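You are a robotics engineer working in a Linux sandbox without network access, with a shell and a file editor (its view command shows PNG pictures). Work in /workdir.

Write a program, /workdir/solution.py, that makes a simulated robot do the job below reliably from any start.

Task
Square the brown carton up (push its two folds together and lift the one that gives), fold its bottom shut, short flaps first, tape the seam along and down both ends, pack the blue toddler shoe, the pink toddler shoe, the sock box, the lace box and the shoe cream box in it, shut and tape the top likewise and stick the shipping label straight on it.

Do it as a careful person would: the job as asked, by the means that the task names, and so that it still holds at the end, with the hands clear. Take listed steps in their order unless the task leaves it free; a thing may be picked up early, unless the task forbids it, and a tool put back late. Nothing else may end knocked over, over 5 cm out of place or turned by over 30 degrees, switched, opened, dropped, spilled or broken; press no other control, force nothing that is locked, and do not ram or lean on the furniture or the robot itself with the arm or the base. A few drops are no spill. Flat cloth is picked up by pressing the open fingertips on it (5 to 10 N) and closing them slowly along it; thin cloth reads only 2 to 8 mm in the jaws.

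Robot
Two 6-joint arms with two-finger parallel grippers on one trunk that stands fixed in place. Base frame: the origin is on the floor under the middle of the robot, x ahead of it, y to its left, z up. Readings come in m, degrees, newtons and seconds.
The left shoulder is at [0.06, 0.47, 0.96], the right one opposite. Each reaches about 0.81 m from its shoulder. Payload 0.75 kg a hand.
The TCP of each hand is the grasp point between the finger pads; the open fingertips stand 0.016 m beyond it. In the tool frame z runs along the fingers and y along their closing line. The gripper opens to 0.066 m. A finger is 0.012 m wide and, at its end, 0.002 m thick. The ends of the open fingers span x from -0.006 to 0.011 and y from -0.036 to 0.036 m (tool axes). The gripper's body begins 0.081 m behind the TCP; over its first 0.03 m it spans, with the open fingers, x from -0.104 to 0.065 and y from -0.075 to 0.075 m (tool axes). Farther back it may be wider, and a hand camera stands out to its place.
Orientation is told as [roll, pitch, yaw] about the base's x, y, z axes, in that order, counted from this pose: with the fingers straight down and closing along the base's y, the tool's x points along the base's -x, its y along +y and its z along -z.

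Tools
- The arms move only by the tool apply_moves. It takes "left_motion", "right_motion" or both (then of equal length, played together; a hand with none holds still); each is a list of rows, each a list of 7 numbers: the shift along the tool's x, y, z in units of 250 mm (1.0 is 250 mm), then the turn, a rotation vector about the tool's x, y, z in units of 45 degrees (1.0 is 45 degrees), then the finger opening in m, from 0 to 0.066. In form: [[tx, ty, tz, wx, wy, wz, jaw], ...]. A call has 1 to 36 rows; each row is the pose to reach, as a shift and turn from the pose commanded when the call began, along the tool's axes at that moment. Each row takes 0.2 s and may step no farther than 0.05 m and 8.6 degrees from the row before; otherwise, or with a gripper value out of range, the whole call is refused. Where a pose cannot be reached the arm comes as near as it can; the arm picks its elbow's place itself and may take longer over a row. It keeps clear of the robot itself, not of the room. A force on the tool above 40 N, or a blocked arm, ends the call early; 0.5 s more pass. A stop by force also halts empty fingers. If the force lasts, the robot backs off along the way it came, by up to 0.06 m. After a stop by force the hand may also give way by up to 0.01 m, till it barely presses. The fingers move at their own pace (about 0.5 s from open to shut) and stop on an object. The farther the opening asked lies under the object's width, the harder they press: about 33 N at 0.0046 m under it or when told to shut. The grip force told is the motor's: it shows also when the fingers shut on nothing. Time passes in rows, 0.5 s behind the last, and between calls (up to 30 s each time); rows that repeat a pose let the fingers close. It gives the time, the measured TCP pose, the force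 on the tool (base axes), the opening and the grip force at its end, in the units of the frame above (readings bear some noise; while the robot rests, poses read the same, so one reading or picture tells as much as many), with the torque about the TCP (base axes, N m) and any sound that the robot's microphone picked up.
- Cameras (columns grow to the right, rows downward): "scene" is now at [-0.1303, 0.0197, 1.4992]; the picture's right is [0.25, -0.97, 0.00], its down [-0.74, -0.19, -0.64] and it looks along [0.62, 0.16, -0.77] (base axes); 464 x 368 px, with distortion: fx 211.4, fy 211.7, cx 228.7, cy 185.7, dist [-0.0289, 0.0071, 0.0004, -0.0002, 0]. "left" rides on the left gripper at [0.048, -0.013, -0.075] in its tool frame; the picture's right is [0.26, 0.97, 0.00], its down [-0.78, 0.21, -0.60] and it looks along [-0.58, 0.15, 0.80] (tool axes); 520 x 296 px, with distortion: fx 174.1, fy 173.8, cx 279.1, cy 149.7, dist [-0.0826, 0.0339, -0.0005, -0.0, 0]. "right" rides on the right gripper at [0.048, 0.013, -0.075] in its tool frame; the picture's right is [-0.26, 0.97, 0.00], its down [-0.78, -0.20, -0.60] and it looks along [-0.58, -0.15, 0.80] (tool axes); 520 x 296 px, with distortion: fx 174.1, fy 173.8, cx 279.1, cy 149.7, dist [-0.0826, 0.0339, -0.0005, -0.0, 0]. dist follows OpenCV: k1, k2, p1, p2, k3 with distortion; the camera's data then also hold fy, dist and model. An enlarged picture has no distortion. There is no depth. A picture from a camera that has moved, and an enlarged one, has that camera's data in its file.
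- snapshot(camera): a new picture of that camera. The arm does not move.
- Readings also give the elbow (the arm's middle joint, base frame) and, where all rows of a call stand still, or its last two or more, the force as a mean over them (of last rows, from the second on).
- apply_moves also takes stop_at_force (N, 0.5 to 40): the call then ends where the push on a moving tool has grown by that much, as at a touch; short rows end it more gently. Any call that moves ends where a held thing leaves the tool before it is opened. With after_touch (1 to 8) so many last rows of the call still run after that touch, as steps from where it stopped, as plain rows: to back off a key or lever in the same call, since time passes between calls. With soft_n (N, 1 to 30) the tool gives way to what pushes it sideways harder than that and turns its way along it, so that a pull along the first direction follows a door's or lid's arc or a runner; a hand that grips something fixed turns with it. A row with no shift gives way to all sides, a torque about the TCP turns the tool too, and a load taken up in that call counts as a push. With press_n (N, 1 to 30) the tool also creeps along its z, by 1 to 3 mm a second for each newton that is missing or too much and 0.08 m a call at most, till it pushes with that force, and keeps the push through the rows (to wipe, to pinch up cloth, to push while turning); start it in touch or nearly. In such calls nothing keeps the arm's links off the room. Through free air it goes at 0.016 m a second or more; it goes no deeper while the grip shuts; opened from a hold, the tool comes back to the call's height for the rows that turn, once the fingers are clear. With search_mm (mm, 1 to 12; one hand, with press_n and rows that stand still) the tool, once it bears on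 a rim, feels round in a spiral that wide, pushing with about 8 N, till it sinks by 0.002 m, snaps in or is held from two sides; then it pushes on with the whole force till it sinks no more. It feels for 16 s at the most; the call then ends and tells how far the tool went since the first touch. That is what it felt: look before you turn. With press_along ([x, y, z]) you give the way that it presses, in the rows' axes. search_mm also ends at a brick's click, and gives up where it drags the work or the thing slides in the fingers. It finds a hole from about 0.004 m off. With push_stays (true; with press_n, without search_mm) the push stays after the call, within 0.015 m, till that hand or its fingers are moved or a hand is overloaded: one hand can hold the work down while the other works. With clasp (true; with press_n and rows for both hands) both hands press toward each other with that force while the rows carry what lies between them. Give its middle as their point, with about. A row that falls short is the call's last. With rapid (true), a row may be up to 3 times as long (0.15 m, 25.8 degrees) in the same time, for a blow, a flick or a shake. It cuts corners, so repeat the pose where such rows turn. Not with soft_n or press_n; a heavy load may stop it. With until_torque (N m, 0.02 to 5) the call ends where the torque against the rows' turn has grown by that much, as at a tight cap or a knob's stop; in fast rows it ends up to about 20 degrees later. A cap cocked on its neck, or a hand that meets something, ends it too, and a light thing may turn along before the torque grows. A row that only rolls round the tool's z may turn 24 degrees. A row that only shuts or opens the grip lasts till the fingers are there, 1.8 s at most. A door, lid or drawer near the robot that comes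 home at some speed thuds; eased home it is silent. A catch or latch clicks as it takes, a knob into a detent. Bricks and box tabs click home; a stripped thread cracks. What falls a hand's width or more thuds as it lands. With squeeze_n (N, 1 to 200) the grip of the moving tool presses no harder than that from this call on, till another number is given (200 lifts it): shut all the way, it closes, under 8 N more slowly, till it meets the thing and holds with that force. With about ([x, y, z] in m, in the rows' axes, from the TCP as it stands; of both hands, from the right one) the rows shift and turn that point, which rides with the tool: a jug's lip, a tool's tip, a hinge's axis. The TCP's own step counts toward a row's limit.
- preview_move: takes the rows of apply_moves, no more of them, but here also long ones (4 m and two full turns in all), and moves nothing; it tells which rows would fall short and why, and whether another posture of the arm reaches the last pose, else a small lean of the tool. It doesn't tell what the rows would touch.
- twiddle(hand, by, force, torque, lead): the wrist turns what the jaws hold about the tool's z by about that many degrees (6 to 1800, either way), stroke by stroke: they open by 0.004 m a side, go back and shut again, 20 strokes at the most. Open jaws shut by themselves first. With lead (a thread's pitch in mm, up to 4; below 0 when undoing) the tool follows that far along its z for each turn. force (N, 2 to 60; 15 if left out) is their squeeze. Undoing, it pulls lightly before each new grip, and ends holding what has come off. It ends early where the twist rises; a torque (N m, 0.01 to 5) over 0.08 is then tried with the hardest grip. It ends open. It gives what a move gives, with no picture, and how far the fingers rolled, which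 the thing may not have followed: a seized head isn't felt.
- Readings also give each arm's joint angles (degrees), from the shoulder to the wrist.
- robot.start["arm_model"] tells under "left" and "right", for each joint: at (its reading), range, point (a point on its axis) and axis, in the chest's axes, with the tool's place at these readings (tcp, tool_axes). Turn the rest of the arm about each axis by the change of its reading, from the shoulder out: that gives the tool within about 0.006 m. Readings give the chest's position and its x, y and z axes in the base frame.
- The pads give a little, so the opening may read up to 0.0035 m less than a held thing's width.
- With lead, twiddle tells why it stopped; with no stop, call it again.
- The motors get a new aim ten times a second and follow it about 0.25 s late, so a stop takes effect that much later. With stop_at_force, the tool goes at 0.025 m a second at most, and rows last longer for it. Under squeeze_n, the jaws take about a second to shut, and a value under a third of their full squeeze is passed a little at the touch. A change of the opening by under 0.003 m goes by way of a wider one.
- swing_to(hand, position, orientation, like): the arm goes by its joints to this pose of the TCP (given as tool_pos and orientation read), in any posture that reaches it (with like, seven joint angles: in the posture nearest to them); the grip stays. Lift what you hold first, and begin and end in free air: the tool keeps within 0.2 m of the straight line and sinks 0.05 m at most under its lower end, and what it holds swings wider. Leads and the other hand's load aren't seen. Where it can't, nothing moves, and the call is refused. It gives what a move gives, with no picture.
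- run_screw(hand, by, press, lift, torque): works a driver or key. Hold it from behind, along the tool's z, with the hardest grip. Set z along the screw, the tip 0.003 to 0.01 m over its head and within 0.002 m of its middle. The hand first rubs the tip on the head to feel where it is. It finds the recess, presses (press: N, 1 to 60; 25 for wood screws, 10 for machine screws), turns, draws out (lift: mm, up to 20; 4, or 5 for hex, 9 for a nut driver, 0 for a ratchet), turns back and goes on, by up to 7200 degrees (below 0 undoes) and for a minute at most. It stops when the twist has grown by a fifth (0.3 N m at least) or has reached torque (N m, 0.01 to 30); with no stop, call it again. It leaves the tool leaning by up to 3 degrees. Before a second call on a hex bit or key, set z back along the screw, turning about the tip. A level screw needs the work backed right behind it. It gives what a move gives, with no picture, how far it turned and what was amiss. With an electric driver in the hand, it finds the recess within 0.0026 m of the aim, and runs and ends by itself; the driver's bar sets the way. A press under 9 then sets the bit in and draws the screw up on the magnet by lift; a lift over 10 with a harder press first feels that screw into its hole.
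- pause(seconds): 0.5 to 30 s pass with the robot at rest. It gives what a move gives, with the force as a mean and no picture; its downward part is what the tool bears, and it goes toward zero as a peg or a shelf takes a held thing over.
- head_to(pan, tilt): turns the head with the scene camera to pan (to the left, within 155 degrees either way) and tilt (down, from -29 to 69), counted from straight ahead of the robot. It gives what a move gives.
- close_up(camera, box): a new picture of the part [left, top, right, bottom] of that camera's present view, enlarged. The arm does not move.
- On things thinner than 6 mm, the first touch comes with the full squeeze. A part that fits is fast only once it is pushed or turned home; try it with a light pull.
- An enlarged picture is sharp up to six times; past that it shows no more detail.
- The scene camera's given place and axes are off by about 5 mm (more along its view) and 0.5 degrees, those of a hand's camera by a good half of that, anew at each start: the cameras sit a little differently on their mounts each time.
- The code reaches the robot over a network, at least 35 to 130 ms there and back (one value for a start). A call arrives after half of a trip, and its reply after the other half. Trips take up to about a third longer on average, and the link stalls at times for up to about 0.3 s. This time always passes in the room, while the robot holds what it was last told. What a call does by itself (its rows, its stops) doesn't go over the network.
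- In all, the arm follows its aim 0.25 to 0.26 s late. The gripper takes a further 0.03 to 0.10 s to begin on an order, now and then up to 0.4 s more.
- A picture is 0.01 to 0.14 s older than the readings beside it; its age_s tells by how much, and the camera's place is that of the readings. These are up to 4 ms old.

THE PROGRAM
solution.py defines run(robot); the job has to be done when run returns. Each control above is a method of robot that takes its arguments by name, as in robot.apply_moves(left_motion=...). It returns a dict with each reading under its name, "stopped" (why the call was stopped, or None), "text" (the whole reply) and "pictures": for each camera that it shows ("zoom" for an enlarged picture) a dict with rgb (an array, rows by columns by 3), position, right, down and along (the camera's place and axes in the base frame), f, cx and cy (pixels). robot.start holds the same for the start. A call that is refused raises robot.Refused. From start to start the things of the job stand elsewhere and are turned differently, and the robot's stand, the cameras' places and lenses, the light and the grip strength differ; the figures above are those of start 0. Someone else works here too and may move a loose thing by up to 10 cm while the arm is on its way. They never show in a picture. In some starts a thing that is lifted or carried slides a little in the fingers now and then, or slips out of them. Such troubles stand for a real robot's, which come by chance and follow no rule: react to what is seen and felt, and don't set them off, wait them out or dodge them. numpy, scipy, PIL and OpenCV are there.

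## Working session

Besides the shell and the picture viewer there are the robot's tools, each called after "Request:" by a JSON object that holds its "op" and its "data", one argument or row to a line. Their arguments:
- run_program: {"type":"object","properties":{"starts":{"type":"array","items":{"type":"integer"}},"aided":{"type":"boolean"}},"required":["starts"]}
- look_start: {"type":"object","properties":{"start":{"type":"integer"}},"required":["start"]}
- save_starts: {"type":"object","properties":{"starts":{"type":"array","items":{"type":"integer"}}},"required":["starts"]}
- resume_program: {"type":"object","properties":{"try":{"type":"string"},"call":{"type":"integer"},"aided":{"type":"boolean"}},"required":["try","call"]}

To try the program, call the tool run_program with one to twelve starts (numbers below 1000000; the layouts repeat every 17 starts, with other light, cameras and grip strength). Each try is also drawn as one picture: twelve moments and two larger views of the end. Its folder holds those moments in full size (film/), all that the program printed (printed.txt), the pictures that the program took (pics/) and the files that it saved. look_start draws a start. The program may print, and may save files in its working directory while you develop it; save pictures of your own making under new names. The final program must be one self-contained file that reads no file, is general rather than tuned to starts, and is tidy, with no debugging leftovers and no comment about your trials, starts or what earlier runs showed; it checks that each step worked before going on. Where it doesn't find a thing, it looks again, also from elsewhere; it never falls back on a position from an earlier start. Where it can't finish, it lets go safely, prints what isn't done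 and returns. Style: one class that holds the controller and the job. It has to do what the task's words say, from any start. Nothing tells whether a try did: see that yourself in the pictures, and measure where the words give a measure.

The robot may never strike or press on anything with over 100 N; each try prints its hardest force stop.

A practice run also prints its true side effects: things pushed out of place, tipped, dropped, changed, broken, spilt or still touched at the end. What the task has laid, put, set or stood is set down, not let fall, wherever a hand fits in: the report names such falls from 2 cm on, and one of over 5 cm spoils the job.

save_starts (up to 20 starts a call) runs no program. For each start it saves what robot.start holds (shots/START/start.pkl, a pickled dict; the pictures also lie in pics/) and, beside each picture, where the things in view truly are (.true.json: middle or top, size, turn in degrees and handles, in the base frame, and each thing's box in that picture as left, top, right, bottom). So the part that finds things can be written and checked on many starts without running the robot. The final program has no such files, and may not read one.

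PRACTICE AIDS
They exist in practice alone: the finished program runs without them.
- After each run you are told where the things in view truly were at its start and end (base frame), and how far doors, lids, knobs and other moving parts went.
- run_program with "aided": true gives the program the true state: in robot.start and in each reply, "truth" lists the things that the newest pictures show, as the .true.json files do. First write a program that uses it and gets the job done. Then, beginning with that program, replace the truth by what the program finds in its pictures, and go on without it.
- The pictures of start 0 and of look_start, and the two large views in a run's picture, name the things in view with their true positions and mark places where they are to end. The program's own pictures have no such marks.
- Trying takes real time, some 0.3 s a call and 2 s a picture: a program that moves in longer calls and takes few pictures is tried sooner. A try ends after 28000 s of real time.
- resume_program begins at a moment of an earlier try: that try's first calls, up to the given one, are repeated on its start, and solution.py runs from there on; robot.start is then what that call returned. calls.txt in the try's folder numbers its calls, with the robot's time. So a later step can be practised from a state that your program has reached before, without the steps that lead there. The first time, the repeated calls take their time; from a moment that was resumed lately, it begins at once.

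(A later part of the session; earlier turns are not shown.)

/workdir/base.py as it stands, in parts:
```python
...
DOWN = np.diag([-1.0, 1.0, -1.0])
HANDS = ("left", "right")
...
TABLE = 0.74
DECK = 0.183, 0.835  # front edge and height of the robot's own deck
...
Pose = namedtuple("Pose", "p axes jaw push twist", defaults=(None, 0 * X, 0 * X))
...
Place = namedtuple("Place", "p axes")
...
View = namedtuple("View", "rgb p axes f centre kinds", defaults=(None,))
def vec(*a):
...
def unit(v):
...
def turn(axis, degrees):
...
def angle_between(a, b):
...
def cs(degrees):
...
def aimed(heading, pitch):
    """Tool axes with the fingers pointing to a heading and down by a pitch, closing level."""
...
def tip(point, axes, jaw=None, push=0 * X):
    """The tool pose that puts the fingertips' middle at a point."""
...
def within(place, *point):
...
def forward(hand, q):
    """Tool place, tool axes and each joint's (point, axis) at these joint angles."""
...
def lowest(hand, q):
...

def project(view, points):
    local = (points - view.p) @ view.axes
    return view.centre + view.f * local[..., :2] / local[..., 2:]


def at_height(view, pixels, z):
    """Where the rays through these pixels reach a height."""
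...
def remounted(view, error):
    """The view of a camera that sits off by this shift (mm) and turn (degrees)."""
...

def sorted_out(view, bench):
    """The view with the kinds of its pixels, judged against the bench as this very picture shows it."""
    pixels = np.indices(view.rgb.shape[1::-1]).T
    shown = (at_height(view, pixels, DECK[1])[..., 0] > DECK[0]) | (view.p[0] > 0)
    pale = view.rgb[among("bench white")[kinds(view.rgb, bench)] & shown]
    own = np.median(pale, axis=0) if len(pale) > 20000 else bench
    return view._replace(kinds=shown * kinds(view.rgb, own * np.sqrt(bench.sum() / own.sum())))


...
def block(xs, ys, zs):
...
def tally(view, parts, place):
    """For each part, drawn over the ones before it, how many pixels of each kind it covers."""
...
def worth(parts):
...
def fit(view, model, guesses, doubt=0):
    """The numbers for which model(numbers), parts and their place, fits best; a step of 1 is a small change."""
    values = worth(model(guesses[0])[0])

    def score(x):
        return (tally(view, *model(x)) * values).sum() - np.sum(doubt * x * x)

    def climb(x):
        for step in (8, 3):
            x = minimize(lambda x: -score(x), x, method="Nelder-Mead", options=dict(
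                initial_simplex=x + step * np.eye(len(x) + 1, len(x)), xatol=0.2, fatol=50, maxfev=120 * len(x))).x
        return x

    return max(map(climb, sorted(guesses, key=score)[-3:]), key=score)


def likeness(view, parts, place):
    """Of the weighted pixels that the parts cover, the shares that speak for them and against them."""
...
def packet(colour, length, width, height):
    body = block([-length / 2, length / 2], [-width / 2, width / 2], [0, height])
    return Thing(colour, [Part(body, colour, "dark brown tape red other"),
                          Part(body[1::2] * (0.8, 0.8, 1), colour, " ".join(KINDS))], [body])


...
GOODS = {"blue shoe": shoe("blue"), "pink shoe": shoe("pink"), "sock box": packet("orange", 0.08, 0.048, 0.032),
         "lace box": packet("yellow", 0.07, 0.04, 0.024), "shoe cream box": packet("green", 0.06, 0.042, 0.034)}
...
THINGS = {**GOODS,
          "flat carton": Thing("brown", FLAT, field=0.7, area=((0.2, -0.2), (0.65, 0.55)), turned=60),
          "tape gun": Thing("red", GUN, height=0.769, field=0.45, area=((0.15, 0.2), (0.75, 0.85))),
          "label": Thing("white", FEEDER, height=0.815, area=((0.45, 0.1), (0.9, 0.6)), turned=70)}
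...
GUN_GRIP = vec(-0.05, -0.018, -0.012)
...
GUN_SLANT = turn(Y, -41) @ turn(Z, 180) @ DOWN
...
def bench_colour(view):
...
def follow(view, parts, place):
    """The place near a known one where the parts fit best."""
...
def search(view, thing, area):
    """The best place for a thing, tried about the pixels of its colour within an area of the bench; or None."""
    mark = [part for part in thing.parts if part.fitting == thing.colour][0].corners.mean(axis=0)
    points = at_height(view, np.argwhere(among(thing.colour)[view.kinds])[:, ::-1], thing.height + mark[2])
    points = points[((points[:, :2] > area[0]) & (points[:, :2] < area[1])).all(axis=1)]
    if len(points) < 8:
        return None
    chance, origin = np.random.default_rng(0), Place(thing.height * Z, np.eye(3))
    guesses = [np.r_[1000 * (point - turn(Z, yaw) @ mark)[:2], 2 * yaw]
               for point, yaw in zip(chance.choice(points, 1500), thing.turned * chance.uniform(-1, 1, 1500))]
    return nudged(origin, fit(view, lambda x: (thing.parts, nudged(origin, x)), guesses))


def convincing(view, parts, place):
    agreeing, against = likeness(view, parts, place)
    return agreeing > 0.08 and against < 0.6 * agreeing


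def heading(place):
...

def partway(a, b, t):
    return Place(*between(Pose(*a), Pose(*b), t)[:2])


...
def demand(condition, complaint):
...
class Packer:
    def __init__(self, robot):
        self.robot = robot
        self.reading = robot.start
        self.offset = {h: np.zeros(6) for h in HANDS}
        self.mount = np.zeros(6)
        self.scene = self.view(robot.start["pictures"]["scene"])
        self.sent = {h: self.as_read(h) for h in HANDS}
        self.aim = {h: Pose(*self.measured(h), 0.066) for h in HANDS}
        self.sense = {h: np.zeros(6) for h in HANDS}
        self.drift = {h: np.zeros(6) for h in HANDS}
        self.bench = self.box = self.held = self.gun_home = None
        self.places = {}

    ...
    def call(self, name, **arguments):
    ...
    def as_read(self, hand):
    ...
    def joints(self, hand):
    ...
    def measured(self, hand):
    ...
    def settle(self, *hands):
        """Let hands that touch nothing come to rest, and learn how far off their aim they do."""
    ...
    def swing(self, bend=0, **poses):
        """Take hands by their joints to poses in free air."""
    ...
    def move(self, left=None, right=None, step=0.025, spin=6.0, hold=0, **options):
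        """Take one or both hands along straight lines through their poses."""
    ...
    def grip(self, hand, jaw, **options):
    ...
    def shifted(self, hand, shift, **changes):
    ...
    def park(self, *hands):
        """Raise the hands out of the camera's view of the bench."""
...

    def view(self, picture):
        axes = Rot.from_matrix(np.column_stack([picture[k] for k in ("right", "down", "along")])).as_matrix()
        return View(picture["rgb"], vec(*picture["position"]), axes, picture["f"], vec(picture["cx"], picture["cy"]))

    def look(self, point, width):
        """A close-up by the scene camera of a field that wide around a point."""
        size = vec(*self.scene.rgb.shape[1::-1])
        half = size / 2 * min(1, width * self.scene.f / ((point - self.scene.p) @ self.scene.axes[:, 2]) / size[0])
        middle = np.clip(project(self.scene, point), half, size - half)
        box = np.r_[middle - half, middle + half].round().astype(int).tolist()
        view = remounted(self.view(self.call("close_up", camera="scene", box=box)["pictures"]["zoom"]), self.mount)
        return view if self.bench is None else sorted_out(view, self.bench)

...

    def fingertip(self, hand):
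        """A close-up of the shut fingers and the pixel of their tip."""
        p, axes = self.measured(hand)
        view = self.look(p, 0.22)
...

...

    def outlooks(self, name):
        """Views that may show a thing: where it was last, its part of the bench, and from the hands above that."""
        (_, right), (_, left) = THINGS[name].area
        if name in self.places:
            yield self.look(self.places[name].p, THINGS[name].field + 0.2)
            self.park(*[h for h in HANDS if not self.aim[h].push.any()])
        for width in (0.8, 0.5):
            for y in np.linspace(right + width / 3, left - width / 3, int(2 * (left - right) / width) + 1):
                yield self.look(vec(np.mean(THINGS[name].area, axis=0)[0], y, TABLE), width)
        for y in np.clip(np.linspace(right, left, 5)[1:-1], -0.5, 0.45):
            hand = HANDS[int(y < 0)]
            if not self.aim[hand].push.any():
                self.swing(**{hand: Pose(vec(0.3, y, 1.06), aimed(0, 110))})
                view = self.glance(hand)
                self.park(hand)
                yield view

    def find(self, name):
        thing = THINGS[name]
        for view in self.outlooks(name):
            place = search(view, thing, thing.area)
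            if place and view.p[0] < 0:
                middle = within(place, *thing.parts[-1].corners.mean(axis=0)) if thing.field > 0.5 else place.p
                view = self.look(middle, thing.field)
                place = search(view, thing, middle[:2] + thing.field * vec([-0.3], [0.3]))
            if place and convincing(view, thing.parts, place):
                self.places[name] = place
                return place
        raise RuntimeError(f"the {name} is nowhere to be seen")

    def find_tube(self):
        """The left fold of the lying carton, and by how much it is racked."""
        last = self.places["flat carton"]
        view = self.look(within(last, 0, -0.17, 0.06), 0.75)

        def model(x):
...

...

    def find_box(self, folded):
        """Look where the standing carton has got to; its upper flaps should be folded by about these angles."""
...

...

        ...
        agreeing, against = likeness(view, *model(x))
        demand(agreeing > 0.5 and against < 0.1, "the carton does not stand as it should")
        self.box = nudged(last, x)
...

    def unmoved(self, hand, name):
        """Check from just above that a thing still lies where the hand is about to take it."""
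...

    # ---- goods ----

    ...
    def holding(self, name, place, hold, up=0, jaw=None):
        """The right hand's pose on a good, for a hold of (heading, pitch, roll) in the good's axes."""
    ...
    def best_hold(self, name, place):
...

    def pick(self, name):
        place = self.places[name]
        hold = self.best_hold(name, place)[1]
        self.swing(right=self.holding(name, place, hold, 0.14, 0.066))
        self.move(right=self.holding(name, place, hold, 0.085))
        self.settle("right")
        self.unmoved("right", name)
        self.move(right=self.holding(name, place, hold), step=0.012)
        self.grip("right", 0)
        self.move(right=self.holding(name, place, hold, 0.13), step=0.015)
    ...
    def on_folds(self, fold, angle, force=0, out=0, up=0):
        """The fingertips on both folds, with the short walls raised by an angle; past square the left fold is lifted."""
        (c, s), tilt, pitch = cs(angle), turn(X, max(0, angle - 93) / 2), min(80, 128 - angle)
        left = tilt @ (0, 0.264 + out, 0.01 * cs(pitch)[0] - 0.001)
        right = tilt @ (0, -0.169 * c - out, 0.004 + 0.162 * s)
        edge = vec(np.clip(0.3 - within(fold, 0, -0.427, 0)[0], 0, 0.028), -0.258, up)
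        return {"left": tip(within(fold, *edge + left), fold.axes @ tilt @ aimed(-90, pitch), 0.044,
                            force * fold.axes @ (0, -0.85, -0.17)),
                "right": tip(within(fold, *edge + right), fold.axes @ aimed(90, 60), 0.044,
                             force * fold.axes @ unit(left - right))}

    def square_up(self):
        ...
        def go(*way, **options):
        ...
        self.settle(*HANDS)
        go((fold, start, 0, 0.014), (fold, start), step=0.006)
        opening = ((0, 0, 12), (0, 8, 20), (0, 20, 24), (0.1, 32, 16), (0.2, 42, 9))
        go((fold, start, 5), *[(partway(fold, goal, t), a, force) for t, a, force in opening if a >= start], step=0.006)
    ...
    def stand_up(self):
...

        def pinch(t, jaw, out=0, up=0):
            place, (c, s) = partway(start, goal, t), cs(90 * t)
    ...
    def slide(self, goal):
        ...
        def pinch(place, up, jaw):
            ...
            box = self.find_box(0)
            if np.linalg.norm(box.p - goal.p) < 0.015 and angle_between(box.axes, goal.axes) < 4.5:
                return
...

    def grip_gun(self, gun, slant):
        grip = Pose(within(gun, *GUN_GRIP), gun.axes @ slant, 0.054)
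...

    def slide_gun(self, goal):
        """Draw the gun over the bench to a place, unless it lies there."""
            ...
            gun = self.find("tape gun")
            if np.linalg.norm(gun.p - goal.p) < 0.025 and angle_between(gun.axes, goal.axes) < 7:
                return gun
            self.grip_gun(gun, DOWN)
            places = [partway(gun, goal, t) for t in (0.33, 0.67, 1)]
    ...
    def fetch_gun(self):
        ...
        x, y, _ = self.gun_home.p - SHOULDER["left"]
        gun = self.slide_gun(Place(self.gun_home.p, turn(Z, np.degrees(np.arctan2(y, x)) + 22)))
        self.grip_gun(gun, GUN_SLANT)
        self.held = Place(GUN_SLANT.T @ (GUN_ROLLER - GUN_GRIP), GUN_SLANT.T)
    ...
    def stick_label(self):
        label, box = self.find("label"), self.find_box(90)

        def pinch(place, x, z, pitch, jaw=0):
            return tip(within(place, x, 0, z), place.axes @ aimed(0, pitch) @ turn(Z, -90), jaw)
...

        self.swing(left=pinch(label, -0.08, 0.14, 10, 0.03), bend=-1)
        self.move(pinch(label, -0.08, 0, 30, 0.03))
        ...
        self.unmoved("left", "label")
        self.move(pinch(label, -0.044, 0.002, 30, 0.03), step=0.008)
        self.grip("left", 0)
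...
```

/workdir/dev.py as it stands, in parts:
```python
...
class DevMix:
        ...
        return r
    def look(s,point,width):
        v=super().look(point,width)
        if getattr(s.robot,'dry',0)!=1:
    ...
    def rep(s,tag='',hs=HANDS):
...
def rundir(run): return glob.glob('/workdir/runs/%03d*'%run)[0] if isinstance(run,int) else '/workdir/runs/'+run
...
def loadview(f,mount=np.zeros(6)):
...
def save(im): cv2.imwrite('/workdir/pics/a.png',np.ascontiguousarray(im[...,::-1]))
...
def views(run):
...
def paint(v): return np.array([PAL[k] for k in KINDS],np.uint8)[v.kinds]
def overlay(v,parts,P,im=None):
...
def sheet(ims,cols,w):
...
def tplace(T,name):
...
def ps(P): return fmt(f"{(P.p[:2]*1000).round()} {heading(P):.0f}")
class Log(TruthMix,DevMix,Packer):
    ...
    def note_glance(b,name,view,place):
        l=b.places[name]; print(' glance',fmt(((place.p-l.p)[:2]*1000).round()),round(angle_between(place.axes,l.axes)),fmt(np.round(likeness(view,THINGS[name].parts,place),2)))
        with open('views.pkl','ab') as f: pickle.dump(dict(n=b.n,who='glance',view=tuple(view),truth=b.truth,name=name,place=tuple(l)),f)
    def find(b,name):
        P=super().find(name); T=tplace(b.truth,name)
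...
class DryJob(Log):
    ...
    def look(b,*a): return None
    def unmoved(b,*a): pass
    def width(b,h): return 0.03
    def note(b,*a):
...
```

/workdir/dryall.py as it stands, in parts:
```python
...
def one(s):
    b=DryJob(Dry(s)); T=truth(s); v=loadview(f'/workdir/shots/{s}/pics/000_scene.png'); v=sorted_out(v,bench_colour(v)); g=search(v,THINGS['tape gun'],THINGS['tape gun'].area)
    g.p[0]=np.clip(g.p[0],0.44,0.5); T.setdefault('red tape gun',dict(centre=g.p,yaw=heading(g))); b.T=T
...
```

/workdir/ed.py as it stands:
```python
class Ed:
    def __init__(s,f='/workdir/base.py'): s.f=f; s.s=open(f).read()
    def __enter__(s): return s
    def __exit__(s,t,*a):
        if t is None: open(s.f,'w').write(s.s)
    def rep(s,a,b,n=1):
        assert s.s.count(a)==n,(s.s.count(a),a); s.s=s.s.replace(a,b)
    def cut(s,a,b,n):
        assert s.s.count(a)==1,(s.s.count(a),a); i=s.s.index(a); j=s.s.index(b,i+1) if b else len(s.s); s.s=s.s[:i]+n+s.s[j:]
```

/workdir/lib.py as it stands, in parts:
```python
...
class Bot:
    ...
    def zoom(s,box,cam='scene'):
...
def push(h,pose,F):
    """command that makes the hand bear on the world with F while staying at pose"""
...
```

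View /workdir/pics/a.png

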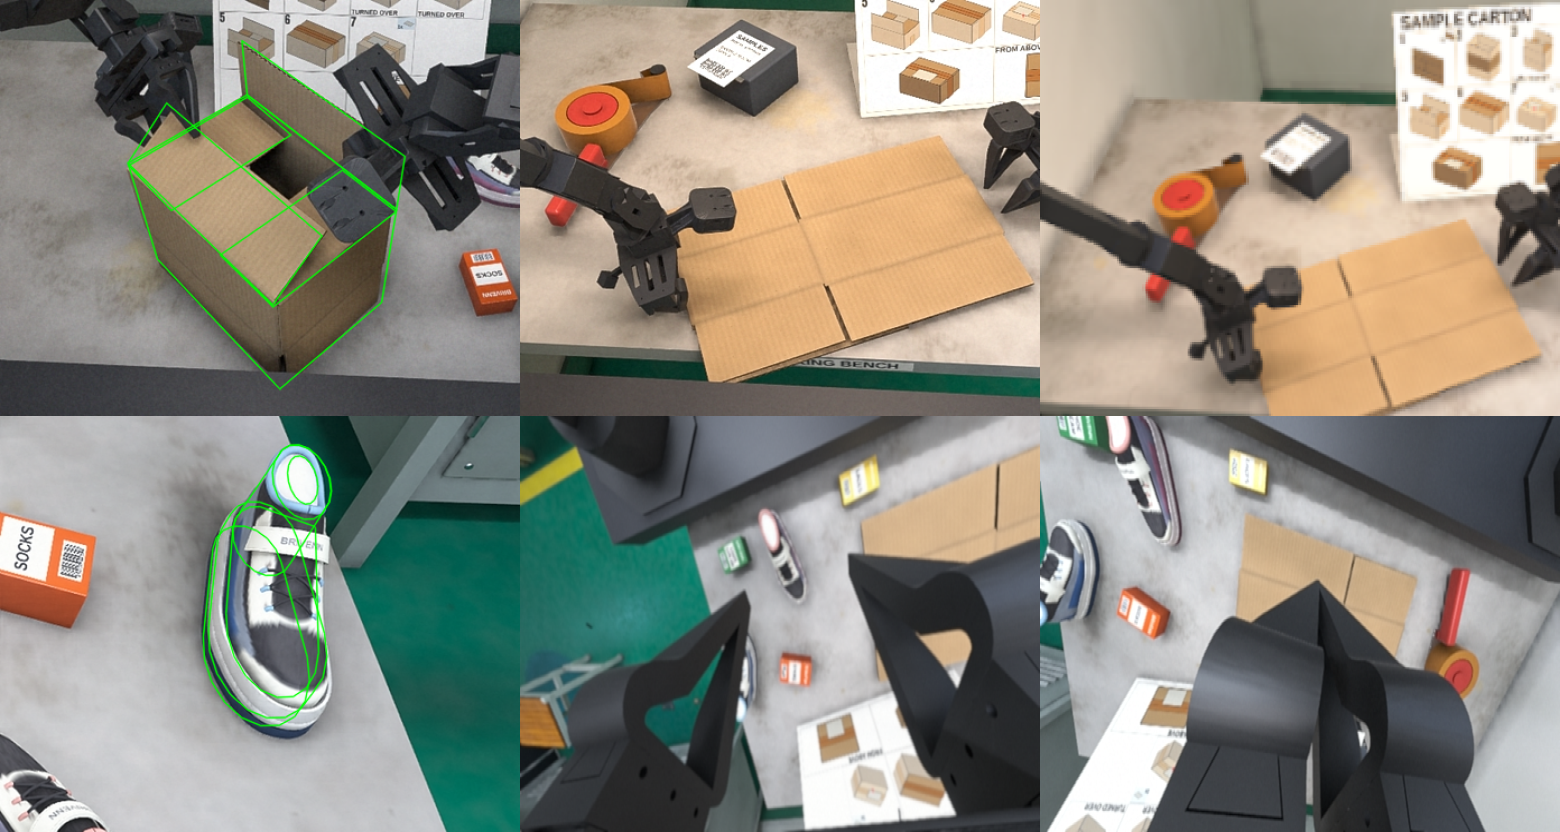

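```bash
cd /workdir; export OMP_NUM_THREADS=1; cat >> dev.py <<'E'
rd=lambda f:cv2.imread(f)[...,::-1].copy()
zooms=lambda r:sorted(glob.glob(rundir(r)+'/pics/*zoom.png'),key=lambda f:int(os.path.basename(f).split('_')[0]))
E
cat > /tmp/a.py <<'E'
import sys; sys.path.insert(0,'/workdir')
from dev import *
v=[v for v in views('089_start1') if v['n']==210][0]; V=v['view']; t=GOODS['blue shoe']; P=tplace(v['truth'],'blue shoe'); Q=search(V,t,t.area)
sc=lambda V,t,P:(tally(V,t.parts,P)*worth(t.parts)).sum()
print(ps(Q),sc(V,t,Q),ps(follow(V,t.parts,P)),sc(V,t,follow(V,t.parts,P)))
ims=[overlay(V,t.parts,Q,paint(V))]; t=GOODS['lace box']
for f in zooms('089_start1')[-2:]:
    V=loadview(f); pl=V.rgb.min(axis=2); V=sorted_out(V,np.median(V.rgb[pl>=np.percentile(pl,65)],axis=0)+1); Q=search(V,t,t.area)
    print(V.rgb.shape,Q and (ps(Q),likeness(V,t.parts,Q))); ims.append(overlay(V,t.parts,Q,paint(V)) if Q else paint(V))
sheet(ims,3,520)
E
python /tmp/a.py
```

```text
[447 -431] -170 12731.0 [456 -440] 172 17357.5
(295, 520, 3) ('[199 -76] 15', (np.float64(0.170376055257099), np.float64(0.10897927858787414)))
(295, 520, 3) ('[208 -89] -174', (np.float64(0.07848324514991181), np.float64(0.07760141093474426)))
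```

View /workdir/pics/a.png

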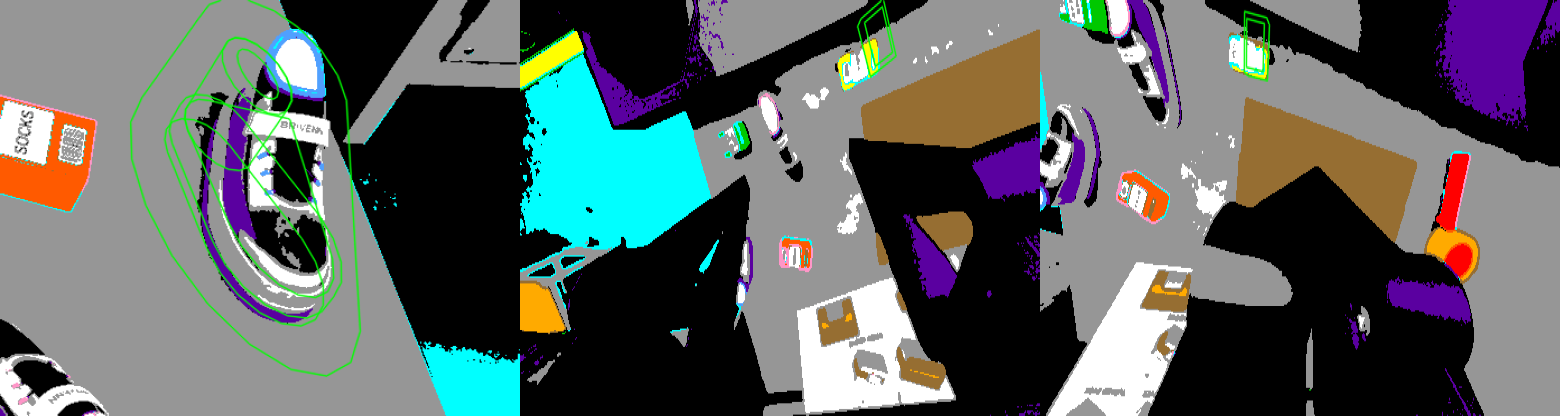

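```bash
cd /workdir; export OMP_NUM_THREADS=1; cat > /tmp/e.py <<'E'
import sys; sys.path.insert(0,'/workdir')
from ed import Ed
with Ed() as e:
    e.cut('    def look(self, point, width):','    def fingertip(','''    def look(self, point, width, camera="scene"):
        """A close-up of a field that wide around a point, by the scene camera or that on a hand."""
        def placed(picture):
            view = as_view(picture)
            if camera == "scene":
                return remounted(view, self.mount)
            (read, read_axes), (p, axes) = self.as_read(camera), self.measured(camera)
            return view._replace(p=p + axes @ read_axes.T @ (view.p - read), axes=axes @ read_axes.T @ view.axes)

        whole = self.scene if camera == "scene" else placed(self.call("snapshot", camera=camera)["pictures"][camera])
        size = vec(*whole.rgb.shape[1::-1])
        half = size / 2 * min(1, width * whole.f / ((point - whole.p) @ whole.axes[:, 2]) / (1.26 * size[1]))
        middle = np.clip(project(whole, point), half, size - half)
        box = np.r_[middle - half, middle + half].round().astype(int).tolist()
        view = placed(self.call("close_up", camera=camera, box=box)["pictures"]["zoom"])
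        if self.bench is None:
            return view
        if camera == "scene":
            return sorted_out(view, self.bench, uncovered(view, {h: self.joints(h) for h in HANDS}))
        paleness = view.rgb.min(axis=2)
        return sorted_out(view, np.median(view.rgb[paleness >= np.percentile(paleness, 65)], axis=0) + 1, True)

''')
    e.cut('    def view(self, picture):','    def look(','')
    e.rep('self.view(','as_view(',2)
    e.rep('def project(view, points):','''def as_view(picture):
    axes = Rot.from_matrix(np.column_stack([picture[k] for k in ("right", "down", "along")])).as_matrix()
    return View(picture["rgb"], vec(*picture["position"]), axes, picture["f"], vec(picture["cx"], picture["cy"]))


def project(view, points):''')
    e.cut('def sorted_out(view, bench):','    pale = view.rgb[','''def uncovered(view, joints):
    """The pixels of a scene view that the robot's deck, forearms and the bodies of its hands leave free."""
    free = (at_height(view, np.indices(view.rgb.shape[1::-1]).T, DECK[1])[..., 0] > DECK[0]).astype(np.uint8, order="C")
    for hand, q in joints.items():
        p, axes, pivots = forward(hand, q)
        pieces = [p + block(*spans) @ axes.T for spans in (
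            ([-0.035, 0.03], [-0.075, 0.075], [-0.092, -0.072]), ([-0.105, 0], [-0.022, 0.022], [-0.135, -0.09]),
            ([-0.035, 0.035], [-0.03, 0.03], [-0.22, -0.07]))]
        pieces.append(np.vstack([pivots[i][0] + block(*[[-0.025, 0.025]] * 3) for i in (2, 4)]))
        for piece in pieces:
            cv2.fillConvexPoly(free, cv2.convexHull(project(view, piece).clip(-3e4, 3e4).astype(np.int32)), 0)
    return free > 0


def sorted_out(view, bench, shown):
    """The view with the kinds of its shown pixels, judged against the bench as this very picture shows it."""
''')
    e.rep('sorted(guesses, key=score)[-3:]','sorted(guesses, key=score)[-4:]')
    e.rep('''    guesses = [np.r_[1000 * (point - turn(Z, yaw) @ mark)[:2], 2 * yaw]
               for point, yaw in zip(chance.choice(points, 1500), thing.turned * chance.uniform(-1, 1, 1500))]''','''    guesses = [np.r_[1000 * (point - turn(Z, yaw) @ mark)[:2] + chance.normal(0, 10, 2), 2 * yaw]
               for point, yaw in zip(chance.choice(points, 2500), thing.turned * chance.uniform(-1, 1, 2500))]''')
    e.rep('"dark brown tape red other"','"dark brown tape red other white"')
    e.cut('    def outlooks(self, name):','    def find_tube(','''    def outlooks(self, name):
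        """Ways to look for a thing: where it was last, at its part of the bench, and from the hands above that."""
        (near, right), (far, left) = THINGS[name].area
        idle = [h for h in HANDS if not self.aim[h].push.any()]
        if name in self.places:
            yield self.places[name].p, THINGS[name].field + 0.2, "scene"
            self.park(*idle)
        for width in (0.8, 0.5):
            for y in np.linspace(right + width / 3, left - width / 3, int(2 * (left - right) / width) + 1):
                yield vec((near + far) / 2, y, TABLE), width, "scene"
        for y in np.clip(np.linspace(right, left, 5)[[2, 1, 3]], -0.5, 0.45):
            hand = HANDS[int(y < 0)]
            if hand in idle:
                self.swing(**{hand: Pose(vec(0.3, y, 1.06), aimed(0, 110), 0.066)})
                yield vec(0.3, y, TABLE), 9, hand
                self.park(hand)

    def find(self, name):
        thing = THINGS[name]
        for point, width, camera in self.outlooks(name):
            place = search(self.look(point, width, camera), thing, thing.area)
            if place:
                middle = within(place, *thing.parts[-1].corners.mean(axis=0)) if thing.field > 0.5 else place.p
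                view = self.look(middle, thing.field, camera)
                place = search(view, thing, middle[:2] + thing.field * vec([-0.3], [0.3]))
                if place and convincing(view, thing.parts, place):
                    if camera in HANDS:
                        self.park(camera)
                    self.places[name] = place
                    return place
        raise RuntimeError(f"the {name} is nowhere to be seen")

''')
    e.rep('agreeing > 0.5 and against < 0.1','agreeing > 0.4 and against < 0.15')
    e.cut('    def unmoved(self, hand, name):','    # ---- goods ----','''    def approach(self, hand, name, go_to):
        """Bring a hand up to a thing by go_to(place), again if it has been moved meanwhile; tell where it lies."""
        unmoved = False
        for _ in range(4):
            last, thing = self.places[name], THINGS[name]
            go_to(last)
            self.settle(hand)
            view = self.look(last.p, thing.field, hand)
            place = follow(view, thing.parts, last)
            self.note_glance(name, view, place)
            if convincing(view, thing.parts, place, 0.25) and close(place, last, 0.015, 9):
                return partway(last, place, 0.5)
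            if unmoved:
                return last
            self.move(**{hand: self.shifted(hand, 0.1 * Z)})
            self.park(hand)
            unmoved = close(self.find(name), last, 0.01, 6)
        raise RuntimeError(f"the {name} does not stay in place")

''')
    e.rep('''def convincing(view, parts, place):''','''def convincing(view, parts, place, least=0.08):''')
    e.rep('agreeing > 0.08 and','agreeing > least and')
    e.rep('def partway(','''def close(a, b, distance, degrees):
    """Whether two places lie within a distance, with their lengths in line within some degrees."""
    return np.linalg.norm(a.p - b.p) < distance and abs((heading(a) - heading(b) + 90) % 180 - 90) < degrees


def partway(''')
    e.rep('np.linalg.norm(box.p - goal.p) < 0.015 and angle_between(box.axes, goal.axes) < 4.5','close(box, goal, 0.015, 4.5)')
    e.rep('np.linalg.norm(gun.p - goal.p) < 0.025 and angle_between(gun.axes, goal.axes) < 7','close(gun, goal, 0.025, 7)')
    e.cut('    def pick(self, name):','        self.move(right=self.holding(name, place, hold), step=0.012)','''    def pick(self, name):
        def go_to(place):
            hold = self.best_hold(name, place)[1]
            self.swing(right=self.holding(name, place, hold, 0.14, 0.066))
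            self.move(right=self.holding(name, place, hold, 0.085))

        place = self.approach("right", name, go_to)
        hold = self.best_hold(name, self.places[name])[1]
''')
    e.cut('    def grip_gun(self, gun, slant):','    def slide_gun(','''    def grip_gun(self, slant):
        def over(gun, up):
            return Pose(within(gun, *GUN_GRIP) + up * Z, gun.axes @ slant, 0.054)

        def go_to(gun):
            self.swing(left=over(gun, 0.22))
            self.move(over(gun, 0.05))

        gun = self.approach("left", "tape gun", go_to)
        self.move(over(gun, 0), step=0.01)
        self.grip("left", 0)
        demand(0.018 < self.width("left") < 0.027, "the tape gun's handle is not in the fingers")
        return gun

''')
    e.rep('            self.grip_gun(gun, DOWN)','            gun = self.grip_gun(DOWN)')
    e.rep('''        gun = self.slide_gun(Place(''','''        self.slide_gun(Place(''')
    e.rep('        self.grip_gun(gun, GUN_SLANT)','        gun = self.grip_gun(GUN_SLANT)')
    e.rep('''0.025, 7):
                return gun''','''0.025, 7):
                return''')
    e.rep('label, box = self.find("label"), self.find_box(90)\n\n        def pinch','def pinch')
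    e.cut('        self.swing(left=pinch(label, -0.08, 0.14, 10, 0.03), bend=-1)','        self.move(pinch(label, -0.044','''        def go_to(label):
            self.swing(left=pinch(label, -0.08, 0.14, 10, 0.03), bend=-1)
            self.move(pinch(label, -0.08, 0, 30, 0.03))

        self.find("label")
        box = self.find_box(90)
        label = self.approach("left", "label", go_to)
''')
    # bench height
    e.rep('''        return {"left": tip(within(fold, *edge + left), fold''','''        left[2] += self.floor["left"]
        right[2] += self.floor["right"]
        return {"left": tip(within(fold, *edge + left), fold''')
    e.rep('0.01 * cs(pitch)[0] - 0.001)','0.01 * cs(pitch)[0])')
    e.rep('0.004 + 0.162 * s)','0.005 + 0.162 * s)')
    e.rep('force * fold.axes @ unit(left - right))}','force * fold.axes @ unit(left - right + 0.03 * max(0, 1 - angle / 30) * Z))}')
    e.rep('''        go((fold, start, 0, 0.014), (fold, start), step=0.006)
''','''        if not start:
            self.move(**self.on_folds(fold, 0, 0, 0.014, -0.008), step=0.005, hold=2)
            for h in HANDS:
                self.floor[h] = lowest(h, self.joints(h)) - TABLE
            print(self.floor)
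        go((fold, start, 0, 0.014, 0.008), (fold, start, 0, 0.008), (fold, start), step=0.006)
''')
    e.rep('        self.places = {}','        self.floor = {h: 0 for h in HANDS}\n        self.places = {}')
with Ed('/workdir/dev.py') as e:
    e.rep('''    def look(s,point,width):
        v=super().look(point,width)''','''    def look(s,point,width,*a):
        v=super().look(point,width,*a)''')
    e.rep("    def unmoved(b,*a): pass\n    def width(b,h): return 0.03","    def approach(b,h,name,go): go(b.places[name]); return b.places[name]\n    def width(b,h): return 0.022")
    e.rep("        with open('views.pkl','ab') as f: pickle.dump(dict(n=b.n,who='glance',view=tuple(view),truth=b.truth,name=name,place=tuple(l)),f)\n","")
with Ed('/workdir/dryall.py') as e: e.rep('bench_colour(v))','bench_colour(v),uncovered(v,{}))')
E
python /tmp/e.py; sed -i 's/self.floor\[h\] = lowest(h, self.joints(h)) - TABLE/p, axes = self.measured(h)\n                self.floor[h] = (p + axes @ (-0.006, 0, 0.016))[2].clip(max=(p + axes @ (0.011, 0, 0.016))[2]) - TABLE/' base.py; python -c "
from dev import *
print(aimed(90,60)@vec(-0.006,0,0),aimed(90,60)@vec(0.011,0,0),aimed(-90,80)@vec(0.011,0,0))
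v=[v for v in views('089_start1') if v['n']==210][0]; V=v['view']; t=GOODS['blue shoe']; t0=time.time(); print(ps(search(V,t,t.area)),time.time()-t0)
v=views('089_start8')[-1]; V=v['view']; save(V.rgb*(0.4+0.6*uncovered(V,v['q']))[...,None]+60*~uncovered(V,v['q'])[...,None]*X)
"; python dryall.py 1 8 13| grep ERR | cut -c1-200 | head; cat smoke.py
```

```text
[0.    0.005 0.003] [-0.    -0.01  -0.005] [-0.     0.011 -0.002]
[456 -440] 171 1.0560498237609863
from dev import *
import base,shutil,traceback
shutil.rmtree('/tmp/sm',ignore_errors=True); os.makedirs('/tmp/sm'); os.chdir('/tmp/sm')
r=Dry(14); r.dry=2; b=Log(r)
base.demand=lambda c,m:c or print('   demand:',m[:60])
b.calibrate(); b.mount*=0; b.offset={h:np.zeros(6) for h in HANDS}; b.park(*HANDS)
b.box=UPENDED; b.held=Place(GUN_SLANT.T @ (GUN_ROLLER - GUN_GRIP), GUN_SLANT.T)
for f,*a in [(b.find,n) for n in THINGS]+[(b.find_tube,),(b.find_box,0),(b.find_roller,),(b.unmoved,'right','blue shoe')]:
    t=time.time()
    try: f(*a)
    except Exception as e: print('ERR',repr(e),[f'{x.name}:{x.lineno}' for x in traceback.extract_tb(e.__traceback__)][1:])
    print(f.__name__,a,round(time.time()-t,1))[ WARN:0@1.505] global loadsave.cpp:1063 imwrite_ Unsupported depth image for selected encoder is fallbacked to CV_8U.
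```

View /workdir/pics/a.png

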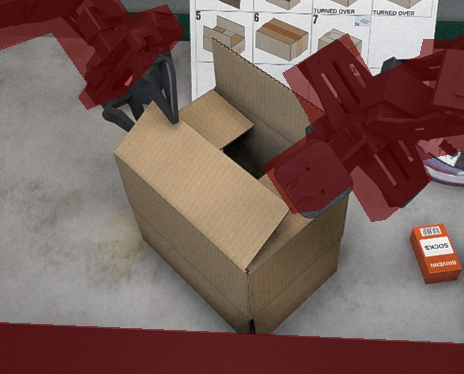

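```bash
cd /workdir; export OMP_NUM_THREADS=1; cat > /tmp/e.py <<'E'
import sys; sys.path.insert(0,'/workdir')
from ed import Ed
with Ed() as e:
    e.cut('            for h in HANDS:\n                p, axes = self.measured(h)\n                self.floor','            print(self.floor)','            self.floor = {h: within(Place(*self.measured(h)), 0, 0, 0.016)[2] - TABLE for h in HANDS}\n')
    e.rep('''        left[2] += self.floor["left"]
        right[2] += self.floor["right"]
''','')
    e.rep('0.01 * cs(pitch)[0])','self.floor["left"] + 0.01 * cs(pitch)[0] - 0.002)')
    e.rep('0.005 + 0.162 * s)','self.floor["right"] + 0.0015 + 0.162 * s)')
    e.rep('self.floor = {h: 0 for','self.floor = {h: 0.002 for')
    e.rep('print(self.floor)','print(np.round(list(self.floor.values()), 4))')
E
python /tmp/e.py; sed -i "s/,(b.unmoved,'right','blue shoe')/,(b.look,vec(0.5,-0.4,1),0.3,'right')/" smoke.py; python smoke.py | grep ERR
```

```text
ERR RuntimeError('the sock box is nowhere to be seen') ['find:246', 'find:680']
```

Request:
{"op": "run_program", "data": {
  "starts": [1,8,13],
  "aided": true
}}

```text
start 1: the program ran to its end; ended at 454 s after 238 calls; force stops 0; side effects: none; picture: runs/090_start1/film.png
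truly, at the start (base frame, m): blue toddler shoe middle [0.373, -0.159, 0.781], turned -20.0 degrees; brown carton inside top [0.351, 0.189, 0.828], turned -88.0 degrees; pink toddler shoe middle [0.283, -0.278, 0.781], turned 12.0 degrees; sock box middle [0.482, -0.303, 0.756], turned -18.0 degrees; lace box middle [0.216, -0.105, 0.752], turned 5.0 degrees; shoe cream box middle [0.247, -0.392, 0.757], turned 7.0 degrees; shipping label middle [0.605, 0.219, 0.815], turned -90.0 degrees; brown carton back bottom flap middle [0.307, 0.017, 0.752], turned to 0.0 degrees (shut 90.0, open 0.0); brown carton back wall middle [0.406, 0.021, 0.752], turned to 178.0 degrees (shut 90.0, open 0.0); brown carton left bottom flap middle [0.304, 0.227, 0.749], turned to 0.0 degrees (shut 90.0, open 0.0); brown carton front bottom flap middle [0.301, 0.187, 0.742], turned to 0.0 degrees (shut 90.0, open 0.0); brown carton back top flap middle [0.505, 0.024, 0.752], turned to 0.0 degrees (shut 90.0, open 0.0); brown carton left wall middle [0.399, 0.231, 0.749], turned to 2.0 degrees (shut 90.0, open 0.0); brown carton left top flap middle [0.494, 0.234, 0.749], turned to 0.0 degrees (shut 90.0, open 0.0); brown carton front top flap middle [0.499, 0.194, 0.742], turned to 0.0 degrees (shut 90.0, open 0.0); carton leaflet middle [0.689, -0.114, 0.873], turned -82.0 degrees
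truly, at the end (base frame, m): blue toddler shoe middle [0.52, -0.441, 0.781], turned 163.0 degrees; brown carton inside top [0.351, 0.189, 0.828], turned -88.0 degrees; pink toddler shoe middle [0.34, -0.355, 0.781], turned -86.0 degrees; sock box middle [0.482, -0.303, 0.756], turned -18.0 degrees; lace box middle [0.216, -0.105, 0.752], turned 5.0 degrees; shoe cream box middle [0.247, -0.392, 0.757], turned 7.0 degrees; shipping label middle [0.605, 0.219, 0.815], turned -90.0 degrees; brown carton right bottom flap middle [0.313, -0.023, 0.745], turned to -0.0 degrees (shut 90.0, open 0.0); brown carton back bottom flap middle [0.307, 0.017, 0.752], turned to 0.0 degrees (shut 90.0, open 0.0); brown carton right wall middle [0.408, -0.019, 0.745], turned to 2.0 degrees (shut 90.0, open 0.0); brown carton back wall middle [0.406, 0.021, 0.752], turned to 178.0 degrees (shut 90.0, open 0.0); brown carton back top flap middle [0.505, 0.024, 0.752], turned to 0.0 degrees (shut 90.0, open 0.0); brown carton front bottom flap middle [0.301, 0.187, 0.742], turned to 0.0 degrees (shut 90.0, open 0.0); brown carton left bottom flap middle [0.304, 0.227, 0.749], turned to 0.0 degrees (shut 90.0, open 0.0); brown carton left wall middle [0.399, 0.231, 0.749], turned to 2.0 degrees (shut 90.0, open 0.0); brown carton front top flap middle [0.499, 0.194, 0.742], turned to 0.0 degrees (shut 90.0, open 0.0)
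truly, parts that move: brown carton back bottom flap turns from 90 (shut) to 0 (open) degrees: 0 at the start, 0 to 0 on the way, 0 at the end; brown carton back wall turns from 90 (shut) to 0 (open) degrees: 178 at the start, 178 to 178 on the way, 178 at the end; brown carton left bottom flap turns from 90 (shut) to 0 (open) degrees: 0 at the start, 0 to 0 on the way, 0 at the end; brown carton front bottom flap turns from 90 (shut) to 0 (open) degrees: 0 at the start, 0 to 0 on the way, 0 at the end; brown carton back top flap turns from 90 (shut) to 0 (open) degrees: 0 at the start, 0 to 0 on the way, 0 at the end; brown carton left wall turns from 90 (shut) to 0 (open) degrees: 2 at the start, 2 to 2 on the way, 2 at the end; brown carton left top flap turns from 90 (shut) to 0 (open) degrees: 0 at the start, 0 to 0 on the way, 0 at the end; brown carton front top flap turns from 90 (shut) to 0 (open) degrees: 0 at the start, 0 to 0 on the way, 0 at the end
ERR RuntimeError('right hand out of reach, approached as far 238

start 8: the program ran to its end; ended at 674 s after 352 calls; force stops 0; side effects: pk carton back bottom is still touched; pk carton front bottom is still touched; pk gun is still touched; picture: runs/090_start8/film.png
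truly, at the start (base frame, m): blue toddler shoe middle [0.275, -0.291, 0.781], turned 180.0 degrees; brown carton inside top [0.421, 0.277, 0.828], turned -100.0 degrees; pink toddler shoe middle [0.538, -0.223, 0.781], turned -116.0 degrees; sock box middle [0.354, -0.202, 0.756], turned 101.0 degrees; lace box middle [0.338, -0.096, 0.752], turned -157.0 degrees; shoe cream box middle [0.44, -0.072, 0.757], turned 133.0 degrees; shipping label middle [0.697, 0.328, 0.815], turned -101.0 degrees; brown carton right bottom flap middle [0.341, 0.077, 0.745], turned to -0.0 degrees (shut 90.0, open 0.0); brown carton back bottom flap middle [0.344, 0.118, 0.752], turned to 0.0 degrees (shut 90.0, open 0.0); brown carton back wall middle [0.441, 0.101, 0.752], turned to 178.0 degrees (shut 90.0, open 0.0); brown carton back top flap middle [0.539, 0.085, 0.752], turned to 0.0 degrees (shut 90.0, open 0.0); brown carton front bottom flap middle [0.372, 0.285, 0.742], turned to 0.0 degrees (shut 90.0, open 0.0); brown carton left bottom flap middle [0.383, 0.324, 0.749], turned to 0.0 degrees (shut 90.0, open 0.0); brown carton left wall middle [0.476, 0.308, 0.749], turned to 2.0 degrees (shut 90.0, open 0.0); carton leaflet middle [0.737, -0.011, 0.873], turned -90.0 degrees; brown carton front top flap middle [0.567, 0.252, 0.742], turned to 0.0 degrees (shut 90.0, open 0.0)
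truly, at the end (base frame, m): brown carton middle [0.281, 0.152, 0.881], turned -133.0 degrees; blue toddler shoe middle [0.275, -0.291, 0.781], turned 180.0 degrees; brown carton inside top [0.344, 0.093, 0.931], turned -133.0 degrees; pink toddler shoe middle [0.538, -0.223, 0.781], turned -116.0 degrees; sock box middle [0.354, -0.202, 0.756], turned 101.0 degrees; lace box middle [0.596, -0.352, 0.752], turned 180.0 degrees; shoe cream box middle [0.448, -0.354, 0.757], turned -104.0 degrees; shipping label middle [0.697, 0.328, 0.815], turned -101.0 degrees; brown carton back bottom flap middle [0.379, 0.066, 0.937], turned to 90.3 degrees (shut 90.0, open 0.0); brown carton left bottom flap middle [0.404, 0.155, 0.933], turned to 90.0 degrees (shut 90.0, open 0.0); red tape gun middle [0.419, 0.271, 1.119], turned -130.0 degrees; brown carton front bottom flap middle [0.313, 0.123, 0.937], turned to 90.3 degrees (shut 90.0, open 0.0); brown carton back wall middle [0.411, 0.037, 0.881], turned to 88.6 degrees (shut 90.0, open 0.0); brown carton right bottom flap middle [0.288, 0.034, 0.933], turned to 90.0 degrees (shut 90.0, open 0.0); brown carton right wall middle [0.26, 0.001, 0.881], turned to 91.4 degrees (shut 90.0, open 0.0); brown carton left top flap middle [0.433, 0.187, 0.786], turned to -0.0 degrees (shut 90.0, open 0.0)
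truly, parts that move: brown carton right bottom flap turns from 90 (shut) to 0 (open) degrees: -0 at the start, -5.7 to 113.4 on the way, 90 at the end; brown carton back bottom flap turns from 90 (shut) to 0 (open) degrees: 0 at the start, -0.1 to 90.3 on the way, 90.3 at the end; brown carton back wall turns from 90 (shut) to 0 (open) degrees: 178 at the start, 45 to 178 on the way, 88.6 at the end; brown carton back top flap turns from 90 (shut) to 0 (open) degrees: 0 at the start, -3.5 to 0.5 on the way, -3.5 at the end; brown carton front bottom flap turns from 90 (shut) to 0 (open) degrees: 0 at the start, 0 to 90.3 on the way, 90.3 at the end; brown carton left bottom flap turns from 90 (shut) to 0 (open) degrees: 0 at the start, -5.6 to 109.5 on the way, 90 at the end; brown carton left wall turns from 90 (shut) to 0 (open) degrees: 2 at the start, 2 to 135 on the way, 91.4 at the end; brown carton front top flap turns from 90 (shut) to 0 (open) degrees: 0 at the start, 0 to 1.5 on the way, 1.5 at the end
ERR RuntimeError('the carton does not stand as it should') [ 352

start 13: the program ran to its end; ended at 507 s after 247 calls; force stops 0; side effects: pk carton is still touched; pk carton back is still touched; picture: runs/090_start13/film.png
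truly, at the start (base frame, m): blue toddler shoe middle [0.546, -0.283, 0.781], turned 171.0 degrees; brown carton inside top [0.341, 0.099, 0.828], turned -67.0 degrees; pink toddler shoe middle [0.533, -0.439, 0.781], turned 127.0 degrees; sock box middle [0.329, -0.329, 0.756], turned -112.0 degrees; lace box middle [0.424, -0.226, 0.752], turned 4.0 degrees; shoe cream box middle [0.389, -0.48, 0.757], turned 120.0 degrees; shipping label middle [0.722, 0.225, 0.815], turned -125.0 degrees; brown carton left bottom flap middle [0.284, 0.119, 0.749], turned to 0.0 degrees (shut 90.0, open 0.0); brown carton left wall middle [0.372, 0.155, 0.749], turned to 2.0 degrees (shut 90.0, open 0.0); brown carton front bottom flap middle [0.296, 0.08, 0.742], turned to 0.0 degrees (shut 90.0, open 0.0); brown carton left top flap middle [0.459, 0.192, 0.749], turned to 0.0 degrees (shut 90.0, open 0.0); brown carton front top flap middle [0.478, 0.157, 0.742], turned to 0.0 degrees (shut 90.0, open 0.0); brown carton back bottom flap middle [0.362, -0.077, 0.752], turned to 0.0 degrees (shut 90.0, open 0.0); brown carton back wall middle [0.453, -0.038, 0.752], turned to 178.0 degrees (shut 90.0, open 0.0); brown carton back top flap middle [0.544, 0.0, 0.752], turned to 0.0 degrees (shut 90.0, open 0.0)
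truly, at the end (base frame, m): brown carton middle [0.387, 0.119, 0.745], turned -67.0 degrees; blue toddler shoe middle [0.404, -0.373, 0.781], turned -136.0 degrees; brown carton inside top [0.34, 0.101, 0.832], turned -67.0 degrees; pink toddler shoe middle [0.533, -0.439, 0.781], turned 127.0 degrees; sock box middle [0.329, -0.329, 0.756], turned -112.0 degrees; lace box middle [0.584, -0.315, 0.752], turned -157.0 degrees; shoe cream box middle [0.389, -0.48, 0.757], turned 120.0 degrees; shipping label middle [0.722, 0.225, 0.815], turned -125.0 degrees; brown carton left wall middle [0.371, 0.156, 0.756], turned to 5.2 degrees (shut 90.0, open 0.0); brown carton right wall middle [0.47, -0.074, 0.759], turned to 5.2 degrees (shut 90.0, open 0.0); brown carton left top flap middle [0.458, 0.194, 0.756], turned to 0.0 degrees (shut 90.0, open 0.0); brown carton left bottom flap middle [0.284, 0.119, 0.756], turned to 0.0 degrees (shut 90.0, open 0.0); brown carton right bottom flap middle [0.383, -0.111, 0.759], turned to -0.0 degrees (shut 90.0, open 0.0); brown carton back wall middle [0.454, -0.036, 0.77], turned to 174.8 degrees (shut 90.0, open 0.0); brown carton right top flap middle [0.557, -0.036, 0.759], turned to -0.0 degrees (shut 90.0, open 0.0); brown carton front top flap middle [0.478, 0.158, 0.745], turned to 0.0 degrees (shut 90.0, open 0.0)
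truly, parts that move: brown carton left bottom flap turns from 90 (shut) to 0 (open) degrees: 0 at the start, 0 to 0 on the way, 0 at the end; brown carton left wall turns from 90 (shut) to 0 (open) degrees: 2 at the start, 2 to 5.2 on the way, 5.2 at the end; brown carton front bottom flap turns from 90 (shut) to 0 (open) degrees: 0 at the start, 0 to 0 on the way, 0 at the end; brown carton left top flap turns from 90 (shut) to 0 (open) degrees: 0 at the start, 0 to 0 on the way, 0 at the end; brown carton front top flap turns from 90 (shut) to 0 (open) degrees: 0 at the start, 0 to 0 on the way, 0 at the end; brown carton back bottom flap turns from 90 (shut) to 0 (open) degrees: 0 at the start, 0 to 0 on the way, 0 at the end; brown carton back wall turns from 90 (shut) to 0 (open) degrees: 178 at the start, 174.8 to 178 on the way, 174.8 at the end; brown carton back top flap turns from 90 (shut) to 0 (open) degrees: 0 at the start, 0 to 0 on the way, 0 at the end
ERR RuntimeError('stopped in row 11 (right hand): the arm wa 247
```

```bash
cd /workdir; ./lg 90 200 | grep -v "folds box\|shorts\|astride\|^== [0-5]" | sed 's/roll box\[.*b[0-9]* L/L/'
```

```text
090_start1
!! 27 left hand  row 5 (row 5: the arm can't take that pose from this posture; short by 0.008 m and 4.0 degrees)
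!! 97 right hand row 4 (row 4: the arm can't take that pose from this posture; short by 0.009 m and 2.0 degrees)
 to [516 -438] 166
[173] pick blue shoe [372 -159] -18 2 (0, 90, 0)
 glance [-1 5] 2 [0.65 0.07]
 to [337 -354] -85
[202] pick pink shoe [283 -277] 14 8 (0, 100, 0)
 glance [-4 3] 1 [0.63 0.11]
 to [586 -325] -106
[231] pick lace box [214 -105] -85 80 (180, 70, -20)
 glance [-3 0] 0 [0.36 0.05]
!! 238 right hand row 6 (row 6: the arm would meet the robot's body; short by 0.004 m and 0.0 degrees)
ERR RuntimeError('right hand out of reach, approached as far as the arm can') ['make_room:822', 'put_aside:807', 'pick:250', 'pick:766', 'move:526', 'demand:430']
090_start13
 to [399 -372] -135
[174] pick blue shoe [545 -280] 174 2 (0, 90, 0)
 glance [4 -0] 5 [0.61 0.03]
 to [586 -312] 111
[204] pick lace box [422 -225] -87 0 (0, 70, 0)
 glance [0 4] 3 [0.43 0.01]
 tube [336 238] 22 -86
[0.    0.005]
STOP 247 stopped in row 11 (right hand): the arm was blocked (hand on something outside); the comma
ERR RuntimeError('stopped in row 11 (right hand): the arm was blocked (hand on something outside); the commanded pose is now the measured one') ['square_up:889', 'go:872', 'move:526', 'deman
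090_start8
 to [599 -352] 88
[176] pick lace box [344 -98] 114 0 (0, 70, 0)
 glance [1 1] 3 [0.43 0 ]
 to [453 -355] -16
[205] pick shoe cream box [447 -73] -137 0 (180, 70, 0)
 glance [-2 -3] 2 [0.62 0.01]
 tube [496 394] -10 -84
[0.003 0.008]
 tube [381 219] 4 1
 tube [380 218] 4 1
[268] pinch box[385 94 886] 4 tilt90 rack92 l2 r0 f0 b0 L e[3 0 2] F[-1 -1 0] w3 R e[4 -0 1] F[-1 -5 0] w3
[271] stood box[345 33 940] -8 tilt1 rack91 l0 r-1 f0 b0 L e[4 1 3] F[9 -5 3] w2 R e[3 -0 2] F[5 7 4] w3
 box [351 31] -8 true [344 33] -8
 box [358 87] -45 true [351 88] -44
[299] rolled box[350 92 939] -43 tilt0 rack92 l98 r113 f58 b-0 L e[4 1 3] F[-1 -2 18] w63 R e[-0 -1 -4] F[0 2 4] w0
 box [360 89] -43 true [351 91] -43
[306] right box[349 92 939] -43 tilt0 rack91 l98 r90 f58 b90 L e[3 2 3] F[-1 -1 18] w63 R e[-3 3 11] F[1 5 20] w0
[309] out box[349 93 939] -43 tilt0 rack91 l90 r90 f33 b90 L e[2 -1 -4] F[-0 -0 -2] w66 R e[-4 2 10] F[0 2 20] w0
 box [357 91] -44 true [349 93] -43
[315] left box[350 92 939] -43 tilt0 rack91 l90 r90 f90 b90 L e[4 -0 9] F[-0 0 22] w0 R e[-5 2 10] F[-1 1 19] w0
[319] held box[347 95 939] -43 tilt0 rack91 l90 r90 f90 b90 L e[0 0 -1] F[0 -0 -3] w0 R e[10 4 11] F[1 8 18] w65
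== 6 tape @319
 glance [-4 -1] 1 [0.72 0.08]
 glance [-0 1] 3 [0.74 0.05]
[349] L e[-1 -4 3] F[-1 -0 -6] w22 roller[-64 200 33] lean11 side1 inhand[153 29 116] M0.11 w21.8
held [147 33 120] true [152 30 116] 1
ERR RuntimeError('the carton does not stand as it should') ['tape:1129', 'find_box:254', 'find_box:706', 'demand:430']
```

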